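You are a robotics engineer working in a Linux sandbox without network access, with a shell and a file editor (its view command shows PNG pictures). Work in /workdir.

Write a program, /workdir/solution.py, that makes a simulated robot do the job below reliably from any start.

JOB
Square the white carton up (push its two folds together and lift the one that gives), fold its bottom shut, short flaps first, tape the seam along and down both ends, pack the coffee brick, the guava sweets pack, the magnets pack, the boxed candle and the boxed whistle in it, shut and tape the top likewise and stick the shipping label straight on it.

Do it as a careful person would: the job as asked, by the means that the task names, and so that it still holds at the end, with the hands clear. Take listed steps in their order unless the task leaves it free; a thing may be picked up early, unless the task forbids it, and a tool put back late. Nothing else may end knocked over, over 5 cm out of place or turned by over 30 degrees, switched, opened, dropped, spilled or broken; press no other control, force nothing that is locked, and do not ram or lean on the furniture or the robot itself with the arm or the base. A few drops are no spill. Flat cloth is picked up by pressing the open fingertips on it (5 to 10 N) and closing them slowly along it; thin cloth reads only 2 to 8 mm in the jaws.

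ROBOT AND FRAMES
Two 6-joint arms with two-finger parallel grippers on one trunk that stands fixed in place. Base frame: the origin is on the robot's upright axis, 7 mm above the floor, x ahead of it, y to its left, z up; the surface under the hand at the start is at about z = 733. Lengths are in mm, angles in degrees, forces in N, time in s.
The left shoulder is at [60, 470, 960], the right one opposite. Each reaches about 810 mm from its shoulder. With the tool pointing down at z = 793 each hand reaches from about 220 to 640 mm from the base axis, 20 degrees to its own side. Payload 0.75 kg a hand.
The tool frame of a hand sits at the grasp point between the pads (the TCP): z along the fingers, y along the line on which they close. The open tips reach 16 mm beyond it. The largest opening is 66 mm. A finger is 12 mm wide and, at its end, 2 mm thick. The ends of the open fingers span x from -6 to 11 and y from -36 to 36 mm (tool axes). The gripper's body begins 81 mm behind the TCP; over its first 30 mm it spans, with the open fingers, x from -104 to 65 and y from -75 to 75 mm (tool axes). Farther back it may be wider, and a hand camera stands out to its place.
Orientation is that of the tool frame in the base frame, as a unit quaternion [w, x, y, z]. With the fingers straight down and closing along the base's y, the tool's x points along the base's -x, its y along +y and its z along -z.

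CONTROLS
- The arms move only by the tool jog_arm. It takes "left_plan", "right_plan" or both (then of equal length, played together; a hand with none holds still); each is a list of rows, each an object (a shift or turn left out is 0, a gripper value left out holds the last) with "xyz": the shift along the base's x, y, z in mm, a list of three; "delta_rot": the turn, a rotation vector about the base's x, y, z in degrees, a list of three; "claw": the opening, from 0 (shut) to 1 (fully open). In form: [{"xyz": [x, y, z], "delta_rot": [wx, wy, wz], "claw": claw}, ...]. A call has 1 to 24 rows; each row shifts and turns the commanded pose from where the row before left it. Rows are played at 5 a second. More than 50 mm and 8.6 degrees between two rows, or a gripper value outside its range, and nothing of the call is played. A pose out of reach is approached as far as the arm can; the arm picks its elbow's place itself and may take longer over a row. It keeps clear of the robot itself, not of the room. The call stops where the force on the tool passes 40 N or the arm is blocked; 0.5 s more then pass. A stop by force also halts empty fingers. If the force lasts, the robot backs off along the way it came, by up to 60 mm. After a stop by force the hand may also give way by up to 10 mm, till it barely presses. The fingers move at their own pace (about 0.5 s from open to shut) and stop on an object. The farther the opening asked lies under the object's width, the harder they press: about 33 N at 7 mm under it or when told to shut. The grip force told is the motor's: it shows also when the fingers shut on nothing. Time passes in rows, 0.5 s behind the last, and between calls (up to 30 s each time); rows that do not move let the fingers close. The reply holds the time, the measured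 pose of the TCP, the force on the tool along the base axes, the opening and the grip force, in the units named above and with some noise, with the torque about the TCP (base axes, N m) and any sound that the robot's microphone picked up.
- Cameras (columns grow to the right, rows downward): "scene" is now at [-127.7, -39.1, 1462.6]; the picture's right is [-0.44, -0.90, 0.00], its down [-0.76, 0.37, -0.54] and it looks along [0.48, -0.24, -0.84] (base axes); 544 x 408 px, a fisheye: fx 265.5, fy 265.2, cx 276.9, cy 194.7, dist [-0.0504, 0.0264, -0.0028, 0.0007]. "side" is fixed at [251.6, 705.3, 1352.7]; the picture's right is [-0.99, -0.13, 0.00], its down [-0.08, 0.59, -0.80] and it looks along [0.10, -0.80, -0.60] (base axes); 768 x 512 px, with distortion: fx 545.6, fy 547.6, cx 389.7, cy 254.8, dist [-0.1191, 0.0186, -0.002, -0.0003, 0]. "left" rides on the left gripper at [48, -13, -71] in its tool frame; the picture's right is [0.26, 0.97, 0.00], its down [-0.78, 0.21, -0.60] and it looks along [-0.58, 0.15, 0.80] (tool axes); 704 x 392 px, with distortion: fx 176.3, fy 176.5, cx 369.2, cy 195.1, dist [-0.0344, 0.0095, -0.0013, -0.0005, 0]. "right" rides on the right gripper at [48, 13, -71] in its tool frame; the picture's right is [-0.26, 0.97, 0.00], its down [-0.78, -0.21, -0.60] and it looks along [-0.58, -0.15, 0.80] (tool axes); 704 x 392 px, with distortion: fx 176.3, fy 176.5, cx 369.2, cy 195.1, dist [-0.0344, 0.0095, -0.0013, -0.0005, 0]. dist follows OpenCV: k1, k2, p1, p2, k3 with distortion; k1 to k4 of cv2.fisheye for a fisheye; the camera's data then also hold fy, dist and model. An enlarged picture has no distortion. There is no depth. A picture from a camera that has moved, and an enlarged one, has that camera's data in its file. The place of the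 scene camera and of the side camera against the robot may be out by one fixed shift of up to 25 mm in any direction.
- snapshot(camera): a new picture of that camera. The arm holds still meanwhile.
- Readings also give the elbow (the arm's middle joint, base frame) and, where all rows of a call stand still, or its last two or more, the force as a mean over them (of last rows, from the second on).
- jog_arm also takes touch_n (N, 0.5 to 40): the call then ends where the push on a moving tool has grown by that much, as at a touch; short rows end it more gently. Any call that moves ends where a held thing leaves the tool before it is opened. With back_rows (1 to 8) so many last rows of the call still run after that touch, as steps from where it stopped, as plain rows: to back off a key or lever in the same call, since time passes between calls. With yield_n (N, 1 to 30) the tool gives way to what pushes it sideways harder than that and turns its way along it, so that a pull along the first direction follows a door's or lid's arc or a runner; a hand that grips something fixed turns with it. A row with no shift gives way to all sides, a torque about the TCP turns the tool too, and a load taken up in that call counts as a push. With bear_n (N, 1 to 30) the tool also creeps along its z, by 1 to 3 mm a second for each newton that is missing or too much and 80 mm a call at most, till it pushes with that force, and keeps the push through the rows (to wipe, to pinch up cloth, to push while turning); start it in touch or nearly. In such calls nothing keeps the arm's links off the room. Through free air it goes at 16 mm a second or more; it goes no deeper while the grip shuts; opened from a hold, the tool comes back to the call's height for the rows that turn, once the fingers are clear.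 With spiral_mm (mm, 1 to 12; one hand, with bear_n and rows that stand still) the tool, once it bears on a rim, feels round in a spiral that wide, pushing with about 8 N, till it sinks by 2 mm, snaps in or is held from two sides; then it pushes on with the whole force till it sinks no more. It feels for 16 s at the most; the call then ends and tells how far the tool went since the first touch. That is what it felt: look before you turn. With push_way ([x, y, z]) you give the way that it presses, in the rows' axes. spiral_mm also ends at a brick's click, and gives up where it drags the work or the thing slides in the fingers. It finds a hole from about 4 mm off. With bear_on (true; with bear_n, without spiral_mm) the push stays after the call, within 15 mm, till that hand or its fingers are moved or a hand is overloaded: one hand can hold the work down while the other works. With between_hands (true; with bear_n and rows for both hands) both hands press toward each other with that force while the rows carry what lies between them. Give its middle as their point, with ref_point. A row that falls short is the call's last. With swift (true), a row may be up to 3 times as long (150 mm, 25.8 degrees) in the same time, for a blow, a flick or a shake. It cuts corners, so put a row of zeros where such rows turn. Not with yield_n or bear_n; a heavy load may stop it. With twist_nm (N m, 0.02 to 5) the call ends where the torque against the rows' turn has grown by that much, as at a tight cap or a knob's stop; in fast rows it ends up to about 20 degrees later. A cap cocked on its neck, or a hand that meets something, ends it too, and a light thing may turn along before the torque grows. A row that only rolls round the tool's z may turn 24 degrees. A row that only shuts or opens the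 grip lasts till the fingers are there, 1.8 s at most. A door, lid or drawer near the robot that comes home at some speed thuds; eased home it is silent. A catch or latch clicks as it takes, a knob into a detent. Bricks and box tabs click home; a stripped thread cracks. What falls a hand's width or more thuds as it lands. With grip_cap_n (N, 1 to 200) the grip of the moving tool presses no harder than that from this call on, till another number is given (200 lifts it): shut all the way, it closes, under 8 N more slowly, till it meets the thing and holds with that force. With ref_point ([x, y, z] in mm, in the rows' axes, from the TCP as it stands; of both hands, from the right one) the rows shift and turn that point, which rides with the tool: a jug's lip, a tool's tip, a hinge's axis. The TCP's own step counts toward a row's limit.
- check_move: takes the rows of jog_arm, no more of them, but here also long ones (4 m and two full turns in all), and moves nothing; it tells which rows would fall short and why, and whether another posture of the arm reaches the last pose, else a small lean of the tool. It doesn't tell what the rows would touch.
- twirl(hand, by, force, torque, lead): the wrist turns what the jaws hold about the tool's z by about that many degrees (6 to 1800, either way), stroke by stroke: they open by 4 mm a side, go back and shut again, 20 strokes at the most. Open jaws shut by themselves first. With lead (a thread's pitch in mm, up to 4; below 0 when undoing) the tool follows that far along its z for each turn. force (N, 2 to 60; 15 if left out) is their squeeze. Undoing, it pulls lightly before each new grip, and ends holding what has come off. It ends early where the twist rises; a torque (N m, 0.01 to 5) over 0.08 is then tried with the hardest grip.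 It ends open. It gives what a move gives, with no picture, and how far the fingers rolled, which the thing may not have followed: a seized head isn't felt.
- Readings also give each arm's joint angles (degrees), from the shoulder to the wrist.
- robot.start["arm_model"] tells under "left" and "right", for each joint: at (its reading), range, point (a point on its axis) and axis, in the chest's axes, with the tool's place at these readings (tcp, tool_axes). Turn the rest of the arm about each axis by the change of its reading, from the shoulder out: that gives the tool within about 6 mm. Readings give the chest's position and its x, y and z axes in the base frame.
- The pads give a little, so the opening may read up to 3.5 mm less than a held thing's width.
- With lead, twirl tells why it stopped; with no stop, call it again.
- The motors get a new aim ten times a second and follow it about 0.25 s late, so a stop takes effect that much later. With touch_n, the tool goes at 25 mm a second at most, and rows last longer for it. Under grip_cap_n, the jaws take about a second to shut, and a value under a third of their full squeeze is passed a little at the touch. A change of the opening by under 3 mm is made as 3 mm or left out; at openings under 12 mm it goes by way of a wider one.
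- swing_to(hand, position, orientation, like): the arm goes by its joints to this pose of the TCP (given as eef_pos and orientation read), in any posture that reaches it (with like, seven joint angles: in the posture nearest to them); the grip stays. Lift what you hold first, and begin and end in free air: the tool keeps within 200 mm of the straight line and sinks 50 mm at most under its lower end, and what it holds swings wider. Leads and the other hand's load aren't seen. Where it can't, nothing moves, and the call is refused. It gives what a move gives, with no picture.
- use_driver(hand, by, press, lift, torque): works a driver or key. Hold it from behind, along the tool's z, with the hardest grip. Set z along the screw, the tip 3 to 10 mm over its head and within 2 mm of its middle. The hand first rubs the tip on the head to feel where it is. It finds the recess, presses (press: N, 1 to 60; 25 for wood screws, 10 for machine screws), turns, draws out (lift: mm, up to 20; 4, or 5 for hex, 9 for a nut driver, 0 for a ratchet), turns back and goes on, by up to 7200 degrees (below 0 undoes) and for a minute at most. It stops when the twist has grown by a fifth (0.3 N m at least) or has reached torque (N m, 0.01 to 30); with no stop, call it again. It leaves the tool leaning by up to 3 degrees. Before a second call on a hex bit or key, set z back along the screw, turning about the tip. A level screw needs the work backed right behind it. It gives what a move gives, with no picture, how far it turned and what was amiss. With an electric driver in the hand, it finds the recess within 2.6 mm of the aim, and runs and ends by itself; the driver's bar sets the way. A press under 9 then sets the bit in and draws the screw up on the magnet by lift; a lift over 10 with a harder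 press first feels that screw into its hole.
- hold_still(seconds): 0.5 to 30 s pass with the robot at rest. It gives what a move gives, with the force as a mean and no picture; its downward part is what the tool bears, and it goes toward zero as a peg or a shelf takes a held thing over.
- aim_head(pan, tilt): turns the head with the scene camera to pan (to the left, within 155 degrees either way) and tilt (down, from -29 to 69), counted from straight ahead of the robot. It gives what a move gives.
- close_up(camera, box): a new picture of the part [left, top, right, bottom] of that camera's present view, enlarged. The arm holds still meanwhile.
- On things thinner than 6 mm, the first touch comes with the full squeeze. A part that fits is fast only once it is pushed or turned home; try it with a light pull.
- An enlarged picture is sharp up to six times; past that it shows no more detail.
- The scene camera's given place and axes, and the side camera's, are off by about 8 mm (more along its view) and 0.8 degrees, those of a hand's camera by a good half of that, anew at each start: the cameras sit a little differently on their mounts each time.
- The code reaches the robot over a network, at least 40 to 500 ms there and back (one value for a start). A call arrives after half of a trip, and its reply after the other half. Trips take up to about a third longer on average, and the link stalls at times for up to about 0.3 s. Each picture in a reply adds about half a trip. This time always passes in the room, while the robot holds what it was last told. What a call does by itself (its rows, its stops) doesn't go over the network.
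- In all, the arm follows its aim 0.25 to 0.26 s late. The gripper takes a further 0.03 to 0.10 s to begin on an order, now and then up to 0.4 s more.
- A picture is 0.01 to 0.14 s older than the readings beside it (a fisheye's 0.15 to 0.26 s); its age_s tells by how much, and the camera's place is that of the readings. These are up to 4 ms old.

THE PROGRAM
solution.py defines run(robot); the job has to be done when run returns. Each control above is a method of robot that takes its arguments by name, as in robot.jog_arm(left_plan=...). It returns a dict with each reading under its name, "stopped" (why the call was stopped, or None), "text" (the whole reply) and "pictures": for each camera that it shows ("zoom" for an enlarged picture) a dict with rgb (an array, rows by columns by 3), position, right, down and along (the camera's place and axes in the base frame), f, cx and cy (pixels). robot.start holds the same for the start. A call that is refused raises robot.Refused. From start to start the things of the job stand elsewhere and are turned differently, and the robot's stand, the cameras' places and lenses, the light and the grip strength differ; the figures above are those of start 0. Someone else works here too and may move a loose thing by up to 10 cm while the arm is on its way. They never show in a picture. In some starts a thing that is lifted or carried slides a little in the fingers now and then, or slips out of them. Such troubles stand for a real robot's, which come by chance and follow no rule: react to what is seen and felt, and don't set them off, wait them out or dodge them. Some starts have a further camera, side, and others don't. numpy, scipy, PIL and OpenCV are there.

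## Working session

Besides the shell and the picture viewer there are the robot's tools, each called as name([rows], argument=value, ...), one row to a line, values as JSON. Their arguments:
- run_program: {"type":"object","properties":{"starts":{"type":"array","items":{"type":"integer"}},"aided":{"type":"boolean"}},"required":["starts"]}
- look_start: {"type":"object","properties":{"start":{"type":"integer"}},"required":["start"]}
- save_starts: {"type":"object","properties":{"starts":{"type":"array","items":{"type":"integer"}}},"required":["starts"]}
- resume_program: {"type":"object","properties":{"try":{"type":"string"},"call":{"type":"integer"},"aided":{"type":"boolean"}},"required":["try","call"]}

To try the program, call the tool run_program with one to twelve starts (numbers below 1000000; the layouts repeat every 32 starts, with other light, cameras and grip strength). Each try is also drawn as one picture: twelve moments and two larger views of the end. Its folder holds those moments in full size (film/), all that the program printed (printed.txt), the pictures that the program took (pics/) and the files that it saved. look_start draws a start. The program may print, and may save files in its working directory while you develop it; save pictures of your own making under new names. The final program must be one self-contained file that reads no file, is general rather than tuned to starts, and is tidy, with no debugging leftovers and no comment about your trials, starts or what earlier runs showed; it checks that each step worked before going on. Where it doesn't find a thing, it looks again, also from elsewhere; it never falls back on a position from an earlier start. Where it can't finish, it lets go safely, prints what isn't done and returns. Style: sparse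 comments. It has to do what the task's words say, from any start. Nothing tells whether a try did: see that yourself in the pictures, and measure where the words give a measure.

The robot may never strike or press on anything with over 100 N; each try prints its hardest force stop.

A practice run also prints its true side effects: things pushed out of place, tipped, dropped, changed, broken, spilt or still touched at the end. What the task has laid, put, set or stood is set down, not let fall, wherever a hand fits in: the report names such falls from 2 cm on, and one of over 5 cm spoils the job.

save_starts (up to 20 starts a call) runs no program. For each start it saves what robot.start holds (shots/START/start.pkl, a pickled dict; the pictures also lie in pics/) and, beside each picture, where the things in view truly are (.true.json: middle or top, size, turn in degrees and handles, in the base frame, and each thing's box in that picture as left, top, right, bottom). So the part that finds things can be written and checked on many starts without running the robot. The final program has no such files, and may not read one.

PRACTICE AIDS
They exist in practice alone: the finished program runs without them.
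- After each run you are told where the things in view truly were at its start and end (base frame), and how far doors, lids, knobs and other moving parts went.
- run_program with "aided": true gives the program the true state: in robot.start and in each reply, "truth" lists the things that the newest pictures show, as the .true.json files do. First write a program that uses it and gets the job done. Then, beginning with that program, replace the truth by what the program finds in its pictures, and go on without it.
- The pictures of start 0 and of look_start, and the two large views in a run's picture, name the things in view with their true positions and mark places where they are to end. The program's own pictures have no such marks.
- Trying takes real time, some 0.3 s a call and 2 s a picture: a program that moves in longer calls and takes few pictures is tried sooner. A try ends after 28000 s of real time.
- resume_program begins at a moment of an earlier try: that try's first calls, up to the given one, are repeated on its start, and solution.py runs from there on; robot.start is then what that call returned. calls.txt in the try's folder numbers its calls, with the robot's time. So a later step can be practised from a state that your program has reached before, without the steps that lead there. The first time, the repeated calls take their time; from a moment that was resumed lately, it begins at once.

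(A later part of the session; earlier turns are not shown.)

```bash
cd /workdir && cat src/r_tape.py src/t_label.py; cat exp/full.py tools/build.py tools/s.sh tools/l.sh tools/tr.py tools/sub.py
```

```text
# ---------------------------------------------------------------- taping

GUN_BOXES = [((-88, -17, 24), (128, 24, 48)), ((66, 0, 29), (176, 128, 58))]
GUN_SPHERES = np.array([(x, -17, 29, 20) for x in range(-140, -20, 22)]
                       + [(36 + 28 * cos(a), 8 + 28 * sin(a), 29, 33) for a in range(0, 360, 60)]
                       + [(141, -52, 15, 16), (141, -52, 43, 16), (110, -40, 29, 32)])
ROLLER = vec(141, -52, 29)
ROLLER_RADIUS = 12.0
LEANS = (12, -12)
DEEP_WIDTH = 19.5  # the fingers are hollow behind their pads


def handle_grip(x, z, slant=0):
    """The tool in the gun's frame (x to the roller, z up from its side plate)."""
    return pose([x, -17, z], ry(-slant) @ rx(180)) @ pose([-3.5, 0, -6.6])


TIP_GRIP, SAGGED_GRIP, DEEP_GRIP = handle_grip(-46, 16), handle_grip(-50, 15, 47), handle_grip(-58, -10)
END_GRIP = fingertip([-120, -17, 36], np.eye(3))


def hold_gun(arm, grip):
    arm.held, arm.load = Arm.held, None
    if grip is not None:
        arm.held = np.c_[apply(inv(grip), GUN_SPHERES[:, :3]), GUN_SPHERES[:, 3]]
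        arm.load = 4, apply(inv(grip), [20, -5, 25])


def over_gun(grip, lean, height):
    """The way down to a grip from above. It leans sideways, so that the wrist stays bent as it is for taping."""
    return [shifted(grip @ pose(R=rx(lean * k)), z * Z) for k, z in ((1.7, height), (1.2, 60), (1, 0))]


def pick_gun(job):
    body, right = job.body, job.body.right
    right.bends = (-1,)
    grip = job.see_gun() @ TIP_GRIP
    (lean,), q = easiest(right, lambda lean: over_gun(grip, lean, 230), [LEANS], [job.platform], 50)
    high, low, grip = over_gun(grip, lean, 230)
    job.fly((right, right.track(between(high, low), q)[-1], 50))
    body.line(right, grip, step=12)
    body.settle(right)
    body.grip(right, 0, grip_cap_n=200)
    if not 17 < right.width < 28:
        raise Failed("the tape gun's handle is not in the fingers")
    job.gun = None
    hold_gun(right, SAGGED_GRIP)
    body.line(right, low, high, step=12)


def pass_gun(job):
    """The fingertips alone let the gun twist, so the left hand holds it while the right takes it deeper."""
    body, (left, right) = job.body, job.body.arms
    gun = pose([300, 190, 1110], pointing(97, 0)) @ inv(DEEP_GRIP)
    job.fly((right, [gun @ TIP_GRIP @ pose(R=ry(-11))], None), (left, [backed(gun @ END_GRIP, 110), gun @ END_GRIP], OPENING))
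    body.grip(right, 0, grip_cap_n=13)
    body.grip(right, 0, grip_cap_n=200)
    hold_gun(right, TIP_GRIP)
    body.line(right, gun @ TIP_GRIP)
    body.settle(left, right)
    gun = right.pose @ inv(job.see_held_gun(right, TIP_GRIP, (0, 20, 40)))
    body.line(left, backed(gun @ END_GRIP, 45), gun @ END_GRIP, step=15)
    body.settle(left)
    body.grip(left, 0, grip_cap_n=200)
    if not 17 < left.width < 28:
        raise Failed("the left hand did not get the tape gun")
    hold_gun(left, END_GRIP)
    hold_gun(right, None)
    body.play(Stroke(left, [left.aim] * 3), Stroke(right, [right.aim] * 3, 55))


def take_gun_deep(job):
    body, (left, right) = job.body, job.body.arms
    for further in (0, 4, 8):
        gun = left.pose @ inv(job.see_held_gun(left, END_GRIP))
        way = [gun @ handle_grip(-67 - further, z) for z in (90, 10, -10)]  # past a post on the gun's side plate
        if norm(offset(right.pose, way[1])) > 60:
            job.fly((right, way, 50))
        body.line(right, *way[1:], step=8, width=42)
        body.settle(right, within=2.5, tries=2)
        body.grip(right, 28)
        body.line(right, gun @ DEEP_GRIP, step=5, learn=False)
        body.grip(right, 0, grip_cap_n=200)
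        log("deep", right.width, ii(right.force))
        if 13 < right.width < DEEP_WIDTH:
            break
        body.grip(right, 42)
    else:
        raise Failed("the right hand did not get the tape gun back")
    hold_gun(left, None)
    hold_gun(right, DEEP_GRIP)
    body.play(Stroke(left, [left.aim] * 3, OPENING), Stroke(right, [right.aim] * 3))
    body.line(left, backed(left.target, 80))


def press_seam(job):
    """The open left hand comes down astride the seam and holds both long flaps shut."""
    body, left = job.body, job.body.left
    at = lambda z: job.lid @ fingertip([60, 0, z], pointing(180, 58))
    job.fly((left, [at(95), at(0)], OPENING))
    body.settle(left)
    body.line(left, at(25), step=8, learn=False)
    body.line(left, at(0), step=6, push=pushing(-12 * Z))
    job.upper[:] = 90


def lay_tape(job):
    body, (left, right) = job.body, job.body.arms
    lid, grip, wall = job.lid, DEEP_GRIP, HALF_LENGTH + BOARD / 2 + ROLLER_RADIUS

    def at(x, z, lean):
        return lid @ pose([x, 0, z], ry(lean) @ axes(Y, -X)) @ pose(-ROLLER) @ grip

    def roll(*places, push=None, step=4):
        push = push and pushing(lid[:3, :3] @ vec(push[0], 0, push[1]), apply(inv(grip), ROLLER))
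        heard = body.line(right, *[at(*place) for place in places], step=step, push=push, learn=False)
        trace_gun(job, grip)
        return heard

    def sight():
        body.settle(right)
        return job.see_held_gun(right, grip)

    course = [(-wall - 30, 40, -20), (-wall - 15, -48, -20), (-wall, 25, 0), (100, 12, 10), (wall + 6, 16, 50), (wall, -40, 50)]
    job.fly((right, [at(*place) for place in course], None))
    press_seam(job)
    lid = job.see_carton() @ inv(job.carton) @ job.lid
    roll((-wall - 25, -48, -20), step=15)
    grip = sight()
    roll((-wall - 2, -48, -20))
    roll((-wall + 8, -48, -20), (-wall + 8, -5, -20), push=(6, 0))
    roll((-wall - 4, 0, -20), (-wall - 2, 28, -10), (-106, 26, 5), step=6)
    grip = sight()
    roll((-106, 12, 5), step=3)
    roll((-106, 12, 5), (-106, 12, 5), (-35, 12, 5), push=(0, -7), step=5)
    body.line(left, shifted(left.target, lid[:3, :3] @ vec(40, 0, 50)))
    corner = lambda head, pitch, turn, z=0: lid @ fingertip([100, -62, z], pointing(head, pitch, turn))
    sweep = right.track(through([right.target] + [at(*place) for place in course[3:]], 40, 14))
    choice, q = easiest(left, lambda *c: [corner(*c, 30), corner(*c)], [(100, 115, 130), (20, 35), (-40, 0)],
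                        job.room("carton"), 0, [arm_spheres(right, q, 20) for q in sweep],
                        carton_boxes(job.carton, job.upper, job.lower))
    job.fly((left, q, 0))
    body.line(left, corner(*choice), step=6, learn=False)
    body.play(stroke(left, [corner(*choice)] * 2, push=pushing(-12 * Z)))
    roll((100, 12, 10), (120, 12, 20), push=(0, -7), step=7)
    roll((120, 22, 20), (wall + 10, 22, 50), (wall + 8, -4, 50), step=6)
    grip = sight()
    roll((wall + 2, -4, 50))
    roll((wall - 8, -4, 50), (wall - 8, -4, 50), (wall - 8, -36, 50), push=(-5, 0), step=3)
    for lean in (38, 28):
        if "snap" in roll((wall - 8, -36, lean), push=(-5, 0)):
            break
    roll((wall + 25, -36, 30), (wall + 25, 70, 10), step=10)
    body.line(left, corner(*choice, 40))


def return_gun(job):
    body, right = job.body, job.body.right
    if job.gun is not None:
        return

    def way(turn, lean):
        T = job.gun_home @ pose(R=rz(turn)) @ DEEP_GRIP
        return over_gun(shifted(T, (job.table + TIP + 4 - T[2, 3]) * Z), lean, 200)

    (turn, lean), q = easiest(right, way, [(0,), LEANS], [job.platform], 20)
    high, low, down = way(turn, lean)
    job.fly((right, q, None))
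    body.line(right, low, shifted(down, 20 * Z), step=9)
    hold_gun(right, None)
    body.line(right, down, step=4, learn=False)
    body.play(Stroke(right, [right.aim] * 8, np.r_[np.linspace(16, 28, 5), 36, 44, 44]), learn=False)
    body.line(right, low, high)
    right.bends = Arm.bends
    job.gun = job.gun_home
    job.see_gun()
# ---------------------------------------------------------------- the label

LABEL_SPOT = vec(0, 36, 0)
LABEL_PINCH = vec(-44, 0, 0)
LABEL_DROOP = 37
LABEL_CHOICES = (0, 10, -10), (22, 30), (90, -90)


def label_pinch(label, head, pitch, roll):
    """The way to the label's overhanging end, and the way on which it peels off."""
    grip = label @ fingertip(LABEL_PINCH, pointing(head, pitch, roll))
    return [backed(grip, 35), grip, shifted(backed(grip, 45), 75 * Z)]


def labelling_place(job):
    """The nearest place for the carton that leaves the right hand its way to the label."""
    x, y = job.carton[:2, 3]
    places = [(x, y, heading(job.carton[:3, 0]))] + [(job.places["packing"][0] + 15, y, 100) for y in range(-80, 131, 30)]

    def room(place):
        boxes = job.room("carton", "label") + carton_boxes(moved_to(job.carton, place), job.upper, job.lower)
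        ways = ranked(job.body.right, partial(label_pinch, job.label), LABEL_CHOICES, boxes, 30)
        return max([min(score, 12) - abs(choice[0]) / 3 for score, choice, _ in ways], default=-99) - place[1] / 100

    return max(places, key=room)


def stick_label(job):
    body, (left, right) = job.body, job.body.arms
    bring(job, slide_carton, labelling_place(job), 40)
    job.park(left)
    choice, q = easiest(right, partial(label_pinch, job.label), LABEL_CHOICES, job.room("label"), 30)
    job.fly((right, q, 30))
    before, grip, off = label_pinch(job.see_label(right), *choice)
    body.line(right, before)
    body.settle(right)
    body.line(right, grip, step=6)
    body.settle(right)
    body.grip(right, 0, grip_cap_n=200)
    body.line(right, off, step=5, learn=False)
    grip = inv(job.label) @ grip
    right.held = np.c_[apply(inv(grip), [(-15, 0, -15), (15, 0, -35)]), (42, 42)]

    def at(back, height):
        return job.lid @ pose(LABEL_SPOT + [back, 0, height]) @ grip

    job.fly((right, [at(16, 110), at(0, 5), at(-50, 10)], None))
    body.line(right, at(16, 85), step=10)
    body.settle(right)
    grip = job.see_held_label(grip)
    body.line(right, at(16, 80), step=6)
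    body.settle(right)
    body.line(right, at(16, 55), at(9, 40), at(3, 20), at(0, 7), step=4, learn=False)
    right.held = Arm.held
    trace_label(job, "laid")

    def dab(x, z, *lean):
        return job.lid @ fingertip(LABEL_SPOT + [x, 0, z], pointing(*lean))

    def press(x):
        body.line(left, shifted(left.target, 12 * Z), dab(x, 12, *lean), dab(x, 0, *lean), step=7, learn=False)
        body.play(stroke(left, [dab(x, 0, *lean)] * 2, push=pushing(-8 * Z)))

    lean, q = easiest(left, lambda *lean: [dab(45, 40, *lean), dab(45, 0, *lean), dab(-48, 0, *lean)], [[180], (45, 55, 65)],
                      job.room("carton"), 44)
    job.fly((left, q, 44))
    press(45)
    press(22)
    body.line(right, at(0, 9), learn=False)
    body.grip(right, 8)
    body.line(right, at(-32, 10), step=4, learn=False)
    body.line(right, at(-100, 80))
    for x in (0, -24, -48):
        press(x)
    body.line(left, shifted(left.target, 50 * Z))
    trace_label(job, "done")
def main(robot,st):
    if st is None:
        b=Body(robot); job=TJob(b,calibrate(b)); job.survey(); gauge(job); choose_places(job); log('plan',job.places); k=0; checkpoint('survey',(b,job,0))
    else: b,job,k=st
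    for k in range(k,STOP):
        attempt(job,STEPS[k][1],TRIES); checkpoint(STEPS[k][0],(b,job,k+1))
import os,sys,glob,base64,re
src='\n\n'.join(open(f).read() for f in sorted(glob.glob('/workdir/src/*.py')))
res='None'
if len(sys.argv)>2:
    f=sorted(glob.glob(f'/workdir/runs/{sys.argv[2]+("" if "start" in sys.argv[2] else "*")}/ck_{sys.argv[3]}_*.pkl'))[0]; n=int(re.findall(r'_(\d+).pkl',f)[0])
    res='(%r,%d)'%(base64.b64encode(open(f,'rb').read()).decode(),n); print('resume',f.split('/')[3],n,len(res))
out=src+open('/workdir/exp/harness.py').read()+open('/workdir/exp/lib1.py').read()+open(f'/workdir/exp/{sys.argv[1]}.py').read()+'\nTRIES=%s\nSTOP=%s\nRESUME='%(os.environ.get('TRIES',3),os.environ.get('STOP','len(STEPS)'))+res+'\n'
compile(out,'solution.py','exec'); open('/workdir/solution.py','w').write(out)
#!/bin/bash
# summary of runs: last checkpoint + troubles
for d in /workdir/runs/$1*; do echo "== $(basename $d) $(grep CHECKPOINT $d/log.txt | tail -${2:-2} | awk '{printf "%s:%s ",$4,$1}')"; grep -E "TROUBLE|GAVE UP [^F]|FAILED|thud" $d/log.txt | sed -E 's/^([0-9]+) t[0-9]+/\1/; s/TROUBLE //; s/a move was stopped: //; s/; the commanded pose is now the measured one//; s/\(the readings are from after the stop\)//; s/([a-z_>]+):[0-9]+>/\1>/g' | cut -c1-${W:-190} | head -${N:-7}; done
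#!/bin/bash
# l.sh runglob [tail] [grep]
for d in /workdir/runs/$1*; do echo "== $(basename $d)"; grep -E "${3:-.}" $d/log.txt | grep -v "END real" | sed -E 's/^([0-9]+) t[0-9]+/\1/; s/np.float64//g; s/^ line ([0-9]+), in ([a-z_<>]+)\|[^|]*\|/ in \2 /; s/<run_path>.//; s/ +/ /g' | tail -${2:-12} | cut -c1-${W:-170}; done
# tr.py run from to : readings per call
exec(open('/workdir/tools/load.py').read())
r,a,z=sys.argv[1],int(sys.argv[2]),int(sys.argv[3]); ck=sys.argv[4] if len(sys.argv)>4 else r
for n,k,b,kw in replay(r,ck+'*/ck_*'):
    if a<=n<=z: print(n,k[:4],*['%s %d tip%s F%s w%.0f'%(x.name[0],len(kw.get(x.name+'_plan',[])),apply(x.pose,[3,0,16]).round(1),ii(x.force),x.width) for x in b.arms if x.name+'_plan' in kw or k!='jog_arm'])
def sub(f,a,b,n=1):
    f='/workdir/'+f; s=open(f).read(); assert a in s,(f,a); open(f,'w').write(s.replace(a,b) if n==0 else s.replace(a,b,n))
def cut(f,a,b,new):
    f='/workdir/'+f; s=open(f).read(); i=s.index(a); j=s.index(b,i) if b else len(s); open(f,'w').write(s[:i]+new+s[j:])
```

```bash
cd /workdir && tools/s.sh 089 14; ls runs | tail -5; ls runs/089*start19/ | head -60
```

```text
== 089_start19 survey:45 room:46 square:211 stand:221 fold1:253 
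85 the right arm does not reach open_carton>square_up>swing_up>stroke>__init__:267
143 see_carton 66/149! FAILED
143 the carton is not to be seen open_carton>square_up>see_carton:1276
313 stopped in row 16 (right hand): the arm was blocked tape_seam>lay_tape>roll>line:370
334 the right arm does not reach tape_seam>lay_tape>fly:1215
342 the right arm does not reach tape_seam>lay_tape>fly:1215
== 089_start29 survey:45 room:46 square:147 stand:161 fold1:197 tape1:276 back1:285 flip:304 pack:431 fold2:477 
84 see_carton 55/139! FAILED
84 the carton is not to be seen open_carton>square_up>see_carton:1276
311 see_thing 0/85! FAILED
311 the coffee brick is not to be seen fill>pack_one>pick>see_thing:1308
509 stopped in row 6 (right hand): the arm was blocked tape_seam>lay_tape>fly>travel:804
533 see_label 9/9! 0/20! 0/40! 0/0! 0/52! 0/107! 0/78! FAILED
533 the label is not to be seen recover>look_round>see_label:1294
== 089_start4 survey:44 room:45 square:90 
91 out of reach stand_up>carry>fly>travel:795
125 see_thing 0/0! 0/27! 0/0! 0/36! 12/13! 6/15! 0/32! FAILED
125 the boxed whistle is not to be seen recover>look_round>see_thing:1308
147 see_thing 0/0! 0/27! 0/0! 0/36! 12/13! 5/19! 0/36! FAILED
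147 the boxed whistle is not to be seen recover>look_round>see_thing:1308
087_start4
088_start20
089_start19
089_start29
089_start4
calls.txt
ck_fold1_253.pkl
ck_room_46.pkl
ck_square_211.pkl
ck_stand_221.pkl
ck_survey_45.pkl
film
film.png
kp_0032_calib.pkl
kp_0037_see_carton.pkl
kp_0038_see_label.pkl
kp_0039_see_gun.pkl
kp_0040_see_thing.pkl
kp_0041_see_thing.pkl
kp_0042_see_thing.pkl
kp_0043_see_thing.pkl
kp_0044_see_thing.pkl
kp_0048_see_carton.pkl
kp_0054_see_carton.pkl
kp_0056_see_carton.pkl
kp_0082_see_carton.pkl
kp_0085_see_carton.pkl
kp_0096_see_carton.pkl
kp_0097_see_label.pkl
kp_0098_see_gun.pkl
kp_0099_see_thing.pkl
kp_0100_see_thing.pkl
kp_0101_see_thing.pkl
kp_0103_see_thing.pkl
kp_0104_see_thing.pkl
kp_0106_see_carton.pkl
kp_0112_see_carton.pkl
kp_0114_see_carton.pkl
kp_0140_see_carton.pkl
kp_0143_see_carton.pkl
kp_0154_see_carton.pkl
kp_0155_see_label.pkl
kp_0156_see_gun.pkl
kp_0157_see_thing.pkl
kp_0158_see_thing.pkl
kp_0159_see_thing.pkl
kp_0161_see_thing.pkl
kp_0162_see_thing.pkl
kp_0164_see_carton.pkl
kp_0172_see_carton.pkl
kp_0174_see_carton.pkl
kp_0199_see_carton.pkl
kp_0202_see_carton.pkl
kp_0210_see_carton.pkl
kp_0214_see_carton.pkl
kp_0220_see_carton.pkl
kp_0222_see_carton.pkl
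kp_0254_see_gun.pkl
kp_0271_see_held_gun.pkl
kp_0278_see_held_gun.pkl
kp_0296_see_carton.pkl
kp_0302_see_held_gun.pkl
kp_0311_see_held_gun.pkl
kp_0327_see_carton.pkl
kp_0328_see_label.pkl
```

```bash
cd /workdir && cat exp/harness.py exp/lib1.py; cat src/g_sight.py
```

```text
# ================= development harness
import pickle, io, base64, zlib, time, traceback, json
np.set_printoptions(precision=1,suppress=True,linewidth=220)
_LOG=[]; _PICS=[]; _TRACE=[]
def ii(v): return '('+' '.join('%d'%round(x) for x in v)+')'
def _fmt(a):
    if isinstance(a,(float,np.floating)): return '%.2f'%a
    return str(a)
def log(*a): _LOG.append('%d t%.0f '%(SPY.n,SPY.t)+' '.join(map(_fmt,a)))
def gauged(t,G):
    t=dict(t)
    for k in('centre','pivot','handles'):
        if k in t: t[k]=apply(G,t[k]).round(1).tolist()
    if 'yaw' in t: t['yaw']=round(float(t['yaw']+heading(G[:3,0])),1)
    return t
def gauge(job):
    A=np.array([job.things[n][0][:3,3] for n in THINGS]+[job.label[:3,3],apply(job.gun,29*Z)]); B=np.array([SPY.T[n]['centre'] for n in [*THINGS,'shipping label','red tape gun']])
    a,b=A-A.mean(0),B-B.mean(0); M=rz(atan2(np.cross(b,a)[:,2].sum(),(a*b)[:,:2].sum())); G=pose(A.mean(0)-M@B.mean(0),M)
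    SPY.T={k:gauged(t,G) for k,t in SPY.T.items()}; SPY.T['gauge']={'T':G}; log('gauge',G[:3,3],heading(M[:,0]),'worst',np.abs(apply(G,B)-A).max())
class Spy:
    def __init__(s,robot,n=0):
        s._r=robot; s.start=robot.start; s.Refused=robot.Refused; s.n=n; s.T={'right wall':{'now':2}}; s.fresh=set(); s.t=robot.start.get('time_s',0); s.note(robot.start)
    def note(s,r):
        if r.get('truth'): s.fresh={t['name'].replace('white carton ','') for t in r['truth']}
        for t in r.get('truth') or []: s.T[t['name'].replace('white carton ','')]=gauged(t,s.T.get('gauge',{}).get('T',np.eye(4)))
    def __getattr__(s,k):
        if k.startswith('__'): raise AttributeError(k)
        def f(**kw):
            r=getattr(s._r,k)(**kw); s.n+=1; s.note(r); s.t=r.get('time_s',s.t); s.last=r
            _TRACE.append((s.n,k,{a:b for a,b in r.items() if a not in('pictures','text')},kw))
            if k not in('snapshot','close_up'):
                x=[l for l in r['text'].split('\n') if not l.startswith(('left_','right_','chest','head','time','left joints','right joints','stops so far'))]
                if x: log('TEXT',x)
            return r
        return f
class _P(pickle.Pickler):
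    def persistent_id(s,o):
        if isinstance(o,Spy): return '@spy'
        if isinstance(o,type) and globals().get(o.__name__) is o and o.__module__==__name__: return o.__name__
class _U(pickle.Unpickler):
    def persistent_load(s,n): return SPY if n=='@spy' else globals()[n]
def dumps(o):
    f=io.BytesIO(); _P(f).dump(o); return zlib.compress(f.getvalue(),3)
def loads(b): return _U(io.BytesIO(zlib.decompress(b))).load()
def checkpoint(name,state):
    SPY.hold_still(seconds=.5); slim(state[0]); state[1].overview=[]
    open('ck_%s_%d.pkl'%(name,SPY.n),'wb').write(dumps((state,SPY.T))); log('CHECKPOINT',name,'real %.0f'%(time.time()-_T0))
def keep(name,*o): open('kp_%04d_%s.pkl'%(SPY.n,name),'wb').write(dumps((o,{k:SPY.T[k] for k in SPY.fresh})))
def shot(b,name,cam='side',at=None,size=300):
    if cam=='side':
        if at is None: rgb=SPY.snapshot(camera='side')['pictures']['side']['rgb']
        else:
            v=b.views['side']; uv=np.clip(v.project(box_corners([size*.6]*3)+at),0,[768,512])
            rgb=SPY.close_up(camera='side',box=[int(x) for x in np.r_[uv.min(0),uv.max(0)]])['pictures']['zoom']['rgb']
    else: rgb=(b.snapshot(cam) if at is None else b.close_up(cam,box_corners([size*.6]*3)+at)).rgb
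    cv2.imwrite('v_%04d_%s.jpg'%(SPY.n,name),np.array(rgb,np.uint8)[...,::-1])
def angles():
    n=['right wall']+[a+' '+b+' flap' for b in('bottom','top') for a in('left','right','front','back')]
    v=['%d'%round(SPY.T[k]['now'])+('' if k in SPY.fresh else '?') if k in SPY.T else '-' for k in n]
    c=SPY.T.get('white carton',{})
    v[0]=next(('%.0f'%(SPY.T[k]['now'] if k!='back wall' else 180-SPY.T[k]['now']) for k in('right wall','left wall','back wall') if k in SPY.fresh),v[0])
    return 'W%s B[%s] T[%s] at %s y%s t%s%s'%(v[0],' '.join(v[1:5]),' '.join(v[5:]),c.get('centre'),c.get('yaw'),c.get('tilt'),'' if 'white carton' in SPY.fresh else '?')
def run(robot):
    global SPY,_T0
    _T0=time.time(); SPY=Spy(robot,RESUME[1] if RESUME else 0); state=None
    if RESUME:
        state,T=loads(base64.b64decode(RESUME[0])); SPY.T={**T,**SPY.T}
    try: main(SPY,state)
    except Exception as e: log('GAVE UP',repr(e)[:150],where(e)); print(repr(e)[:80])
    log('END real %.0f'%(time.time()-_T0))
    open('log.txt','w').write('\n'.join(_LOG)+'\n'); pickle.dump(_TRACE,open('trace.pkl','wb'))
def where(e): return '>'.join(x.name+':'+str(x.lineno) for x in traceback.extract_tb(e.__traceback__)[1:] if x.name not in('check','play','<genexpr>','f','seek'))
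def err(a): return offset(a.target,a.pose)
def slim(b):
    for v in b.views.values(): v.rgb=np.zeros_like(v.rgb); v.data=dict(v.data,rgb=v.rgb)
def tframe():
    """carton frame from truth: x=left, y=back, z=top"""
    T={k:SPY.T[k] for k in (SPY.fresh if sum('wall' in k or 'flap' in k for k in SPY.fresh)>3 else SPY.T)}; A,B=[],[]
    w=next((T[k]['now'] if k!='back wall' else 180-T[k]['now'] for k in('right wall','left wall','back wall') if k in T),SPY.T['right wall']['now'])
    mid={'left':vec(122,0,0),'right':vec(-122,0,0),'back':vec(-85*cos(w),1.7+85*sin(w),0),'front':vec(85*cos(w),-1.7-85*sin(w),0)}
    for n,m in mid.items():
        k=n+' wall' if n!='front' else 'white carton'; h=46.6 if n in('left','right') else 50.6
        if 'centre' in T.get(k,()): A.append(m); B.append(T[k]['centre'])
        for e,s in(('top',1),('bottom',-1)):
            if f'{n} {e} flap' in T: A.append(m+s*h*Z); B.append(T[f'{n} {e} flap']['pivot'])
    A,B=np.array(A),np.array(B); Rm=Rotation.align_vectors(B-B.mean(0),A-A.mean(0))[0].as_matrix()
    return pose(B.mean(0)-Rm@A.mean(0),Rm)
def report(b,t):
    C=tframe(); log(t,angles().split(' at')[0],ii(C[:3,3]),'h%.0f z%s'%(heading(C[:3,0]),ii(np.degrees(np.arcsin(C[2,:3])))),'e',ii(err(b.left)[:3]),ii(err(b.right)[:3]),'F',ii(b.left.force),ii(b.right.force))
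def kframe():
    C=tframe(); h=heading(C[:3,0]); return pose(C[:3,3],rz(135+wrap(h-135,180)))
def worst(arm,joints,B,w):
    g=np.stack([gaps(*arm_spheres(arm,joints,w),[x]) for x in B],1); i=np.unravel_index(g.argmin(),g.shape)
    return 'gap %.0f at %d/%d box%s sph%d'%(g.min(),i[0],len(joints),ii(B[i[1]][1]),i[2]) if g.min()<10 else ''
def tgun(guess):
    g=SPY.T['red tape gun']; c=np.array(g['centre'])
    if g['tilt']<2: return pose(c,rz(g['yaw']))@pose([0,0,-29])
    h=np.array(g['handles'][0])
    M=Rotation.align_vectors([c-h,guess[:3,1]],[[93,17,0],[0,1,0]])[0].as_matrix()
    return pose(c,M)@pose([0,0,-29])
def tfolds(K):
    C=tframe(); M=inv(K)@C; up,lo=np.zeros(4),np.zeros(4)
    for n,d in(('left',X),('back',Y),('right',-X),('front',-Y)):
        for e,s in(('top',1),('bottom',-1)):
            k=int(round(heading(M[:3,:3]@d)/90))%4; a=SPY.T.get(f'{n} {e} flap',{}).get('now',0)
            if s*M[2,2]>0: up[k]=a
            else: lo[-k%4]=a
    return up,lo
def nearframe(K):
    C=tframe(); C=min((C@pose(R=M) for M in(rx(0),rx(180),ry(180),rz(180))),key=lambda T:norm(offset(K,T)[3:])); return C
def overlay(p,sets,k=1,text=''):
    im=cv2.resize(p.rgb[...,::-1],None,fx=k,fy=k,interpolation=cv2.INTER_CUBIC)
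    for solids,poses in sets:
        e=edge_evidence(p,solids,poses,2)
        if e:
            P=np.array(poses)[e[0]]; uv=p.project((P[:,:3,:3]@e[1][...,None])[...,0]+P[:,:3,3])
            for u,n,v in zip(uv,e[2],e[3][:,1:4].max(1)):
                t=n[::-1]*[1,-1]*2.5; cv2.line(im,tuple(np.int32(((u-t+.5)*k-.5)*16)),tuple(np.int32(((u+t+.5)*k-.5)*16)),(0,255,0) if v>.55 else (255,0,255),1,cv2.LINE_AA,4)
    cv2.putText(im,text,(3,34),0,.55,(0,255,255)); return im
_FITS={}; _fit=fit; _sure=sure; _LOOKS=[]; _RATIO=[]; _OV=[]
def fit(pictures,solids,model,*a,**k):
    x,f,n=_fit(pictures,solids,model,*a,**k); _FITS[f,n]=(pictures,solids,model(x)); return x,f,n
def sure(f,n,*a,**k):
    r=_sure(f,n,*a,**k); _RATIO.append('%d/%d%s'%(f,n,'' if r else '!'))
    if (f,n) in _FITS:
        P,S,T=_FITS[f,n]; _OV.extend(overlay(p,[(S,T)],text=_RATIO[-1]) for p in P)
    _FITS.clear(); return r
def fresh(n): return SPY.T[n] if n in SPY.fresh else None
def d2(T,t,add=0,per=180): return '(%.0f %.0f %.0f; %.1f)'%(*(T[:3,3]-t['centre']),wrap(heading(T[:3,0])-t['yaw']-add,per)) if t else '?'
def versus(s,m,a,r):
    if m=='see_carton':
        K=nearframe(s.carton); d=offset(K,s.carton); return 'at',ii([*s.carton[:2,3],heading(s.carton[:3,0])]),'err',ii(d[[0,1,2,5]]),'skew %.0f'%s.skew,ii(s.upper),angles().split(' at')[0]
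    if m=='see_gun': return d2(r@pose(29*Z),fresh('red tape gun'),0,360),
    if m=='see_label': return d2(r,fresh('shipping label'),90,360),
    if m=='see_thing': return a[0][:9],d2(r[0],fresh(a[0])),ii(r[1][1:])
    if m=='see_held': return a[0][:9],d2(a[1].pose@inv(r),fresh(a[0])),'slid',ii(offset(a[2],r))
    if m=='see_held_gun':
        G=a[0].pose@inv(r); return 'roller err',ii(apply(G,ROLLER)-apply(tgun(G),ROLLER)),'slid',ii(offset(a[1],r)),a[0].width
    if m=='see_held_label': return 'slid',ii(offset(a[0],r)),fresh('shipping label')
    return r,
class TJob(Job):
    def look(s,*a,**k):
        p=Job.look(s,*a,**k); q=Picture(dict(p.data,rgb=p.rgb)); q.pose,q.spheres,q.boxes=p.pose,p.spheres,p.boxes; _LOOKS.append((a[0],q)); return p
def _wrap(m):
    def f(s,*a,**k):
        slim(s.body); before=dumps((s,m,a,k)); _LOOKS.clear(); _RATIO.clear(); _OV.clear(); r=None
        try:
            r=getattr(Job,m)(s,*a,**k); return r
        finally:
            try: v=versus(s,m,a,r) if r is not None else ('FAILED',)
            except Exception as e: v=(repr(e),)
            log(m,*_RATIO,*v)
            if _LOOKS: keep(m,before,list(_LOOKS))
            for i,im in enumerate(_OV): cv2.imwrite('o_%04d_%d.jpg'%(SPY.n,i),im)
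    setattr(TJob,m,f)
for _m in dir(Job):
    if _m.startswith('see_'): _wrap(_m)
def trace_square(job,F,end,tips):
    L,R=job.body.arms; log('sq',end,angles().split(' B')[0],'tips',*[t[1:] for t in tips],'d %.0f'%norm(tips[0]-tips[1]),'F',ii(L.force),ii(R.force))
def trace_gun(job,grip):
    R=job.body.right; K=inv(job.lid); G=R.pose@inv(grip)
    log('aim',ii(apply(K@R.target@inv(grip),ROLLER)),'read',ii(apply(K@G,ROLLER)),'true' if 'red tape gun' in SPY.fresh else '?',ii(apply(K@tgun(G),ROLLER)),'F',ii(K[:3,:3]@R.force),R.width,ii(offset(job.carton,kframe())[[0,1,5]]))
def trace_thing(job,n,place,arm):
    t=SPY.T[n]; log(n,'' if n in SPY.fresh else '?','in K',ii(apply(inv(job.carton),t['centre'])),'want',ii(apply(inv(job.carton),place[:3,3])),'yaw',wrap(t['yaw']-heading(job.carton[:3,0]),180),'tilt',t['tilt'],'e',ii(err(arm)),arm.width,'carton',ii(offset(job.carton,kframe())[[0,1,5]]))
def trace_flaps(job,t):
    L,R=job.body.arms; log(t,angles().split(' at')[0],ii(offset(job.carton,kframe())[[0,1,2,5]]),'e',ii(err(L)[:3]),ii(err(R)[:3]),'F',ii(L.force),ii(R.force),L.width,R.width)
def trace_label(job,t):
    b=job.body; L,R=b.arms; l=SPY.T['shipping label']; K=inv(job.lid); log(t,'' if 'shipping label' in SPY.fresh else '?',apply(K,l['centre']),'yaw %.0f'%wrap(l['yaw']+90-heading(job.lid[:3,0]),180),'tilt',l['tilt'],vec(*l['foot_top_z'])-job.lid[2,3],'tips',ii(apply(K@L.pose,[3,0,16])),ii(apply(K@R.pose,[3,0,16])),'F',ii(L.force),ii(R.force),R.width,{k:v for k,v in l.items() if k not in('name','centre','size','yaw','tilt','foot_top_z')})
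# ---------------------------------------------------------------- finding the things

TABLE = vec(750, 1210)
THINGS = {"coffee brick": ((100, 55, 36), "red"), "guava sweets pack": ((100, 50, 30), "pink"), "boxed candle": ((85, 40, 38), "yellow"),
          "boxed whistle": ((60, 45, 34), "green"), "magnets pack": ((70, 50, 24), "blue")}
GUN_SOLIDS = [block((127, 20.5, 31), "red", (-88, -17, 29), 11), Solid(circle(36, 8, 54.5), 5, 54, "tape"),
              Solid(circle(36, 8, 37.5), 53, 54.3, "red"), Solid(circle(141, -52, 12, 10), 54, 58, "black"),
              Solid([*circle(141, -52, 12.5, 10), (75, -25), (80, 0)], 5, 53, "tape")]
GUN_SPAN = box_corners([370, 170, 90]) + 29 * Z
LABEL_SOLIDS = [block((114, 76, 0.4), "white", piece=12)]
CARTON_SOLIDS = [block(size, "grey", piece=28) for _, size in carton_boxes(np.eye(4))]


def rectangle(size, middle=(0, 0)):
    return box_corners([*size[:2], 0])[::2, :2] + middle


def fit_pose(pictures, T, solids, spread, pivot=np.eye(4)):
    """The pose near T of a rigid thing; the spread is that of shifts and turns along the axes of its pivot."""
    def model(x):
        return [T @ pivot @ nudged(np.eye(4), x) @ inv(pivot)] * len(solids)
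    x, found, seen = fit(pictures, solids, model, spread)
    return model(x)[0], found, seen


def on_table(shift, turn):
    return shift, shift, 0.7, 0.2, 0.2, turn


def best_fit(fits):
    return max(fits, key=lambda f: f[-2] - 0.45 * f[-1])


def sure(found, seen, least):
    return found >= max(least, 0.6 * seen)


def find_platform(pictures):
    """The arms' platform ends where its even grey gives way to the table."""
    T, size = PLATFORM
    across = np.arange(-20, 21)
    points = apply(T, size / 2 * [1, 0, 1]) + across[:, None, None] * X + np.arange(-300, 301, 4)[:, None] * Y
    changes = sum(np.abs(np.diff(np.float32(p.sample(points)), axis=0)).sum((1, 2)) for p in pictures)
    return shifted(T, across[changes.argmax()] * X), size


def find_table(picture, height):
    """Pose and size of the table's top."""
    plan = Plan(height, (0, -1000), (1100, 800), 8.0)
    T, = candidates([picture], plan, {"table": rectangle(TABLE)}, range(-30, 31), share=0.5)
    shown, seen = colour_at([picture], plan.points, "table")
    local, limits = apply(inv(T), plan.points)[..., :2], np.array([-TABLE / 2, TABLE / 2])

    def score(limits):
        return ((shown - seen / 2) * ramp(np.minimum(local - limits[0], limits[1] - local).min(2), plan.cell)).sum()

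    for edge in np.eye(4).reshape(4, 2, 2):
        limits = max((limits + edge * d for d in sorted(range(-96, 97, 4), key=abs)), key=score)
    return T @ pose([*limits.mean(0), 0]), limits[1] - limits[0]


def find_leaflet(picture, top):
    """The box of the instructions that lean at the back of the table, if they are seen."""
    lean, size = pose(133 * Z, ry(27)), vec(4, 420, 297)
    refine = partial(fit_pose, [picture], solids=[block(size, "grey", piece=24)], pivot=inv(lean))
    T = best_fit(refine(top @ pose([x, y, 0]) @ lean, spread=on_table(35, 3)) for x in (110, 170, 230) for y in range(-350, 351, 70))[0]
    T, found, seen = refine(T, spread=on_table(10, 3))
    log("leaflet", found, seen, ii(apply(inv(top), T[:3, 3])))
    return [(T, size + 12)] if found > max(20, 0.75 * seen) else []


def lying(C):
    return abs(C[2, 2]) < 0.5


def skewed(C, skew, to):
    return C @ ground_frame(np.eye(4), skew) @ inv(ground_frame(np.eye(4), to)) if lying(C) else C


def fit_carton(pictures, C, skew, upper, lower, shift=14, turn=4, bend=6):
    """Pose, skew and upper folds of the carton on the table near these."""
    def state(x):
        return nudged(skewed(C, skew, skew + x[3]), vec(*x[:2], 0, 0, 0, x[2])), skew + x[3], upper + x[4:]

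    def model(x):
        T, skew, upper = state(x)
        return [T for T, _ in carton_boxes(T, upper, lower, skew)]

    loose = np.where((upper > 15) & (upper < 87), bend, 1.0) if skew < 80 else [0.1] * 4
    x, found, seen = fit(pictures, CARTON_SOLIDS, model, [shift, shift, turn, 0.1 if skew > 85 else bend if lying(C) else 1.5, *loose])
    return *state(x), found, seen


def search_carton(pictures, C, skew, upper, lower):
    """As fit_carton, for a carton that has been pushed about, has sunk together, or whose flaps have sprung."""
    skews = (FLAT, 60, 30, 4) if lying(C) and upper[1] < 30 else [skew]
    shifts = itertools.product(range(-100, 101, 50), range(-100, 101, 50), [0])
    best = best_fit(fit_carton(pictures, shifted(skewed(C, skew, to), d), to, upper * (to < 45), lower, 25, 10, 10)
                    for d in shifts for to in skews)
    for k in (1, 3, 0, 2) if best[1] < 45 else ():
        best = best_fit(fit_carton(pictures, *best[:2], np.where(np.arange(4) == k, fold, best[2]), lower, bend=12) for fold in (0, 45, 89))
    return best[:3]
```

```bash
cd /workdir && tools/l.sh 089_start19 200 | head -90
```

```text
== 089_start19
32 calib 746.07 [252, 283, 154, 120, 221, 282, 166, 165, 109, 138, 241, 257] [0.4 0.7 0.4 0.6 0.3 0.4 0.4 0.4 0.5 0.5 0.3 0.4 0.7 2.6] [ 1.6 -8.2 7.3 -0.4 0.2 0.2] [-0.6 
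36 leaflet 62 62 (178 210 134)
37 see_carton 102/115 at (453 -9 102) err (2 -2 -2 0) skew 88 (0 0 0 0) W2? B[0? 0? 0? 0?] T[0? 0? 0? 0?]
38 see_label 68/68 (2 2 -2; 0.4)
39 see_gun 149/159 (2 1 -2; 1.2)
40 see_thing 50/51 coffee br (-1 1 -2; 0.4) (55 36)
41 see_thing 43/43 guava swe (-3 1 -2; 0.1) (50 30)
42 see_thing 47/48 boxed can (-2 2 -2; 0.2) (40 38)
43 see_thing 28/28 boxed whi (-2 1 -2; 0.1) (45 34)
44 see_thing 39/39 magnets p (-2 2 -2; -0.3) (50 24)
44 gauge [ 0.3 -1.2 -2. ] 0.33 worst 1.14
44 plan {'squaring': (414, 0, 82), 'work': (315, -150, 106.57142857142857), 'packing': (335, 15.0, 97)}
45 CHECKPOINT survey real 98
45 plan left []
46 CHECKPOINT room real 99
46 plan slide [('left', ((13.923603915618019), ((136.0), 225, -10))), ('right', ((13.920233222259847), ((-136.0), 315, -10)))]
48 see_carton 94/105 at (453 -9 103) err (1 -3 0 0) skew 88 (0 0 0 0) W2 B[0 0 0? 0] T[0 0? 0 0]
54 see_carton 93/100 at (416 1 84) err (0 -3 0 0) skew 88 (0 0 0 0) W2 B[0 0 0 0] T[0 0? 0 0?]
56 see_carton 100/109 at (416 0 84) err (0 -3 0 0) skew 88 (0 0 0 0) W2 B[0 0 0? 0?] T[0 0? 0 0]
62 touch 6.16 2.22
69 sq 1.60 W2 tips [114.6 5.1] [-296.2 8.8] d 411 F (0 19 1) (-3 -20 -2)
70 sq 14 W14 tips [115. 5.1] [-291.7 43. ] d 409 F (0 19 2) (-4 -21 -2)
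71 sq 35 W38 tips [116.4 4.6] [-261.9 106.4] d 392 F (1 8 4) (-1 -10 2)
72 sq 72 W75 tips [117.1 6.1] [-173.1 168. ] d 332 F (1 3 6) (-5 -8 2)
76 sq 45 W46 tips [122. 5.9] [-235.8 106.2] d 372 F (0 6 1) (-2 -4 -2)
77 sq 68 W68 tips [121.1 6. ] [-184.1 140.5] d 333 F (0 2 8) (-5 -8 1)
78 sq 85 W82 tips [123.2 6. ] [-145. 152.9] d 306 F (2 4 8) (-6 -13 10)
80 sq 96 W82 tips [183.9 108.5] [-114.4 152.4] d 302 F (0 0 -4) (-6 -11 14)
81 sq 91 W77 tips [183.9 108.6] [-130.1 150.2] d 317 F (-1 -2 -4) (6 2 11)
82 see_carton 121/128 at (427 86 83) err (0 0 0 0) skew 13 (0 0 0 0) W77 B[0 0 0? 0?] T[0 0 0? 0]
83 sq 96 W82 tips [153.9 110.1] [-114.3 153.9] d 272 F (-1 0 -4) (-7 -14 17)
84 sq 91 W77 tips [153.9 110.1] [-130.5 152. ] d 288 F (-1 0 -4) (6 3 15)
85 see_carton 112/120 at (433 116 83) err (0 0 0 0) skew 14 (0 0 1 0) W77 B[0 0 0? 0?] T[0 0 0? 0]
85 TROUBLE the right arm does not reach open_carton:2180>square_up:1450>swing_up:1412>stroke:279>__init__:267
96 see_carton 39/126! 131/135 at (424 88 84) err (1 12 -4 2) skew 65 (1 0 0 0) W25 B[0 0? 0? 0?] T[0? 0? 0? 0?]
97 see_label 68/68 (0 -1 1; 0.2)
98 see_gun 148/159 (0 -0 -0; 0.8)
99 see_thing 49/51 coffee br (0 1 -0; 0.1) (55 36)
100 see_thing 41/43 guava swe (-1 0 -0; -0.2) (50 30)
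101 see_thing 43/44 boxed can (0 0 0; 0.1) (40 38)
103 see_thing 12/28! 31/34 boxed whi (0 1 -0; 0.7) (45 34)
104 see_thing 39/39 magnets p (0 0 -0; -0.6) (50 24)
104 plan slide [('left', ((13.87336030504745), (0, 225, -10)))]
106 see_carton 107/116 at (425 87 84) err (2 4 -1 0) skew 75 (1 0 0 1) W15 B[0? 0? 0 0] T[0 0? 0 0]
112 see_carton 78/92 at (410 -10 83) err (1 -3 -1 0) skew 89 (1 0 0 0) W2 B[0 0? 0 0] T[0 0? 0 0]
114 see_carton 100/108 at (410 -10 83) err (1 -3 -1 0) skew 89 (1 0 0 0) W2 B[0 0 0 0?] T[0 0? 0? 0]
120 touch 6.02 2.16
127 sq 1.60 W3 tips [115.9 4.9] [-295.1 9.5] d 411 F (-2 20 2) (-4 -21 -1)
128 sq 14 W15 tips [116.1 4.9] [-290.4 45. ] d 408 F (0 18 -1) (-4 -21 0)
129 sq 35 W38 tips [116.4 4.8] [-261.3 107.3] d 391 F (7 6 6) (-3 -11 2)
130 sq 72 W76 tips [117.1 6.3] [-172.8 168.2] d 332 F (3 3 5) (-4 -6 1)
134 sq 45 W45 tips [121.6 7.9] [-235.9 103.9] d 370 F (-2 3 1) (0 -3 -4)
135 sq 68 W68 tips [121.6 5.9] [-184.5 140.1] d 334 F (2 2 6) (-5 -7 0)
136 sq 85 W82 tips [123.8 6.1] [-143.8 153.1] d 305 F (0 5 9) (-6 -14 10)
138 sq 96 W82 tips [184. 110.] [-113. 152.4] d 300 F (-1 0 -4) (-6 -11 15)
139 sq 91 W77 tips [184. 110.] [-129.6 150. ] d 316 F (-2 -1 -4) (6 1 10)
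140 see_carton 116/121 at (422 76 82) err (0 -1 0 0) skew 13 (2 0 0 1) W77 B[0 0 0? 0?] T[0 0 0? 0]
141 sq 96 W51 tips [154.4 111.5] [-120.8 121.9] d 275 F (-1 0 -4) (-7 -10 0)
142 sq 91 W44 tips [154.4 111.6] [-135.4 117.1] d 290 F (-1 0 -4) (7 8 0)
143 see_carton 66/149! FAILED
143 TROUBLE the carton is not to be seen open_carton:2180>square_up:1453>see_carton:1276
154 see_carton 46/143! 124/128 at (424 130 81) err (2 21 -1 1) skew 64 (1 0 0 0) W26 B[0 0? 0? 0?] T[0? 0? 0? 0?]
155 see_label 68/68 (0 -1 1; 0.3)
156 see_gun 149/159 (0 -0 -0; 0.8)
157 see_thing 47/51 coffee br (1 1 -0; 0.1) (55 36)
158 see_thing 47/51 guava swe (-1 0 0; -0.7) (50 30)
159 see_thing 21/33 boxed can (-4 -23 -0; -0.3) (40 38)
161 see_thing 16/29! 28/30 boxed whi (-0 1 0; 0.6) (45 34)
162 see_thing 39/39 magnets p (-0 0 -0; -1.2) (50 24)
162 plan slide [('left', ((13.954719637800244), (0, 225, -10)))]
164 see_carton 101/107 at (423 127 82) err (1 3 0 0) skew 75 (2 0 0 1) W15 B[0? 0? 0 0] T[0 0? 0 0]
172 see_carton 80/94 at (409 -10 81) err (0 -3 -1 0) skew 88 (1 -1 0 1) W2 B[0 0? 0 0] T[0 0? 0 0]
174 see_carton 102/111 at (409 -11 81) err (0 -4 -1 0) skew 88 (1 -1 0 0) W2 B[0 0 0 0?] T[0 0? 0? 0]
179 touch 6.20 2.33
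186 sq 1.60 W3 tips [118.5 4.9] [-292.2 10.5] d 411 F (4 19 4) (-6 -24 1)
187 sq 14 W15 tips [118.5 4.9] [-287.4 46.6] d 408 F (4 16 -1) (-4 -19 0)
188 sq 35 W39 tips [118.5 4.8] [-257.7 109.1] d 390 F (5 9 7) (-2 -8 0)
189 sq 72 W75 tips [119.3 6. ] [-171.3 167.7] d 333 F (5 5 8) (-6 -7 1)
193 sq 45 W45 tips [122. 6.4] [-235.5 103.9] d 371 F (-1 4 0) (-1 -3 -3)
194 sq 68 W68 tips [121.3 5.6] [-183.8 141.4] d 334 F (2 3 7) (-5 -8 2)
195 sq 85 W83 tips [124. 6.] [-143.6 152.8] d 305 F (3 6 11) (-7 -15 10)
197 sq 96 W90 tips [185.6 110.6] [-110.7 153.6] d 299 F (0 -1 -4) (-5 -7 15)
198 sq 91 W85 tips [185.6 110.6] [-126.8 152.9] d 315 F (-1 0 -3) (6 3 12)
199 see_carton 112/122 at (423 70 81) err (1 1 0 0) skew 7 (1 0 0 1) W85 B[0 0 0? 0?] T[0 0 0? 0]
200 sq 96 W97 tips [169.2 112.2] [-110.2 153.7] d 282 F (0 0 -4) (-4 -6 16)
201 sq 91 W92 tips [169.2 112.2] [-125.7 155.1] d 298 F (-1 -1 -3) (5 5 16)
202 see_carton 128/149 at (423 78 81) err (0 -1 0 0) skew -1 (2 0 1 1) W92 B[0 0 0? 0?] T[0 0 0? 0]
202 easiest left (40, 5, -30, 15) 10.18 (6 35 149 -63 -87 26) 
207 lock W91 B[92 0 0 0] T[0? 0 0? 0?] (0 1 0 0) e (-1 -2 0) (1 -5 0) F (-4 3 5) (3 2 14) 0.00 65.90
```

```bash
cd /workdir && W=200 tools/l.sh 089_start19 200 | sed -n '91,150p'
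```

```text
210 see_carton 178/179 at (425 83 81) err (0 -2 0 0) skew 4 (44 -1 1 0) W86 B[45 0 0? 0] T[0? 0 0? 0]
211 CHECKPOINT square real 475
211 easiest left (120,) 3.31 (3 51 95 -102 -90 64) gap 5 at 0/16 box(85 40 38) sph13
211 easiest right (105,) 9.69 (31 43 114 122 68 -145) 
214 see_carton 154/154 at (425 83 81) err (0 -1 0 0) skew 5 (44 -1 1 -1) W86 B[45 0 -1? 0?] T[0 0 0 0?]
220 see_carton 143/161 at (315 -153 109) err (0 -1 0 1) skew 6 (44 -2 1 0) W85 B[45 0 -2? 0?] T[0 0 1? 0?]
221 CHECKPOINT stand real 500
222 see_carton 145/162 at (315 -153 109) err (0 -1 0 1) skew 6 (43 -3 2 0) W85 B[45 0 -2? 0?] T[0 0 1? 0?]
229 right W89 B[45 127 0 0] T[0? 0? 1? 0] (-2 9 0 1) e (2 0 -2) (1 0 3) F (-1 6 -1) (1 1 6) 2.50 65.70
231 left W88 B[95 99 0 0] T[0? 0? 1? 1] (-1 7 0 0) e (3 0 -2) (3 1 10) F (0 6 -1) (0 -5 12) 2.30 65.90
234 near W88 B[89 88 67 -1] T[0 0? 1? 1?] (0 7 0 0) e (-2 -1 4) (2 0 1) F (-2 -1 5) (0 2 -4) 2.50 65.90
240 far W88 B[89 89 69 69] T[0? 0 0? 1?] (-1 6 0 -1) e (-2 0 2) (0 2 1) F (0 -3 4) (1 4 5) 2.50 2.50
251 shut W88 B[90 90 86 89] T[0 0? 0? 1?] (14 10 0 -2) e (-5 -1 7) (-1 0 0) F (0 -6 18) (-5 2 1) 65.50 14.40
253 CHECKPOINT fold1 real 603
254 see_gun 72/84 (0 -0 -0; 0.8)
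254 easiest right (12,) 13.77 (3 3 100 -161 -83 -20) 
271 see_held_gun 102/114 roller err (-1 -2 3) slid (0 5 -2 5 -6 -2) 20.70
278 see_held_gun 102/116 roller err (-1 3 3) slid (-1 7 2 2 2 0) 21.70
284 deep 15.00 (3 6 5)
296 see_carton 81/110 at (337 -142 107) err (-1 -1 0 2) skew 4 (90 90 90 90) W88 B[90 90 90 46] T[0 0? 1? 1?]
297 aim (-161 0 -48) read (-162 0 -52) true (-162 7 -50) F (0 0 0) 14.80 (1 1 -2)
302 see_held_gun 98/112 roller err (5 -5 -5) slid (1 -4 -1 -3 0 -1) 14.80
303 aim (-138 0 -48) read (-141 -2 -46) true (-135 1 -43) F (-2 -4 -6) 14.80 (1 1 -2)
304 TEXT ['heard: rip, rip']
304 aim (-128 0 -5) read (-113 -3 12) true (-111 4 14) F (-1 -1 -9) 15.00 (0 6 -2)
306 aim (-106 0 26) read (-118 -4 35) true (-112 1 37) F (-7 4 -5) 15.00 (-1 7 -2)
311 see_held_gun 86/102 roller err (1 -5 -2) slid (-3 0 2 0 2 -2) 15.60
312 aim (-106 0 12) read (-110 -1 10) true (-114 -1 12) F (-8 2 3) 16.70 (-1 7 -2)
313 TEXT ['stopped in row 16 (right hand): the arm was blocked; the commanded pose is now the measured one']
313 TROUBLE a move was stopped: stopped in row 16 (right hand): the arm was blocked; the commanded pose is now the measured one tape_seam:2196>lay_tape:1864>roll:1845>line:370
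316 TEXT ['heard: snap']
327 see_carton 26/137! 57/123! 113/159 at (289 65 97) err (-1 1 0 1) skew 2 (0 51 89 46) W89 B[88 88? 52 46] T[0 0? 0? 1]
328 see_label 68/68 (0 -1 1; 0.3)
329 see_thing 29/29 coffee br (1 0 -0; 0.9) (55 36)
330 see_thing 44/46 guava swe (-1 0 0; -0.9) (50 30)
332 see_thing 19/32! 45/46 boxed can (0 0 0; 0.9) (40 38)
333 see_thing 33/36 boxed whi (-0 0 -0; 0.7) (45 34)
334 see_thing 39/39 magnets p (0 0 -0; -1.6) (50 24)
334 TROUBLE the right arm does not reach tape_seam:2196>lay_tape:1854>fly:1215
336 see_carton 92/127 at (289 65 96) err (0 1 0 0) skew 2 (0 52 89 46) W89 B[88? 88 52 46] T[0? 0 0? 1?]
337 see_label 68/68 (0 -1 1; 0.3)
338 see_thing 29/29 coffee br (1 0 0; 0.9) (55 36)
339 see_thing 43/46 guava swe (-1 0 0; -0.9) (50 30)
340 see_thing 45/46 boxed can (0 1 0; 1.0) (40 38)
341 see_thing 34/36 boxed whi (-0 0 0; 0.7) (45 34)
342 see_thing 39/39 magnets p (-0 -0 -0; -1.0) (50 24)
342 TROUBLE the right arm does not reach tape_seam:2196>lay_tape:1854>fly:1215
342 GAVE UP Failed('the right arm does not reach') main:2419>attempt:2239>tape_seam:2196>lay_tape:1854>fly:1215
```

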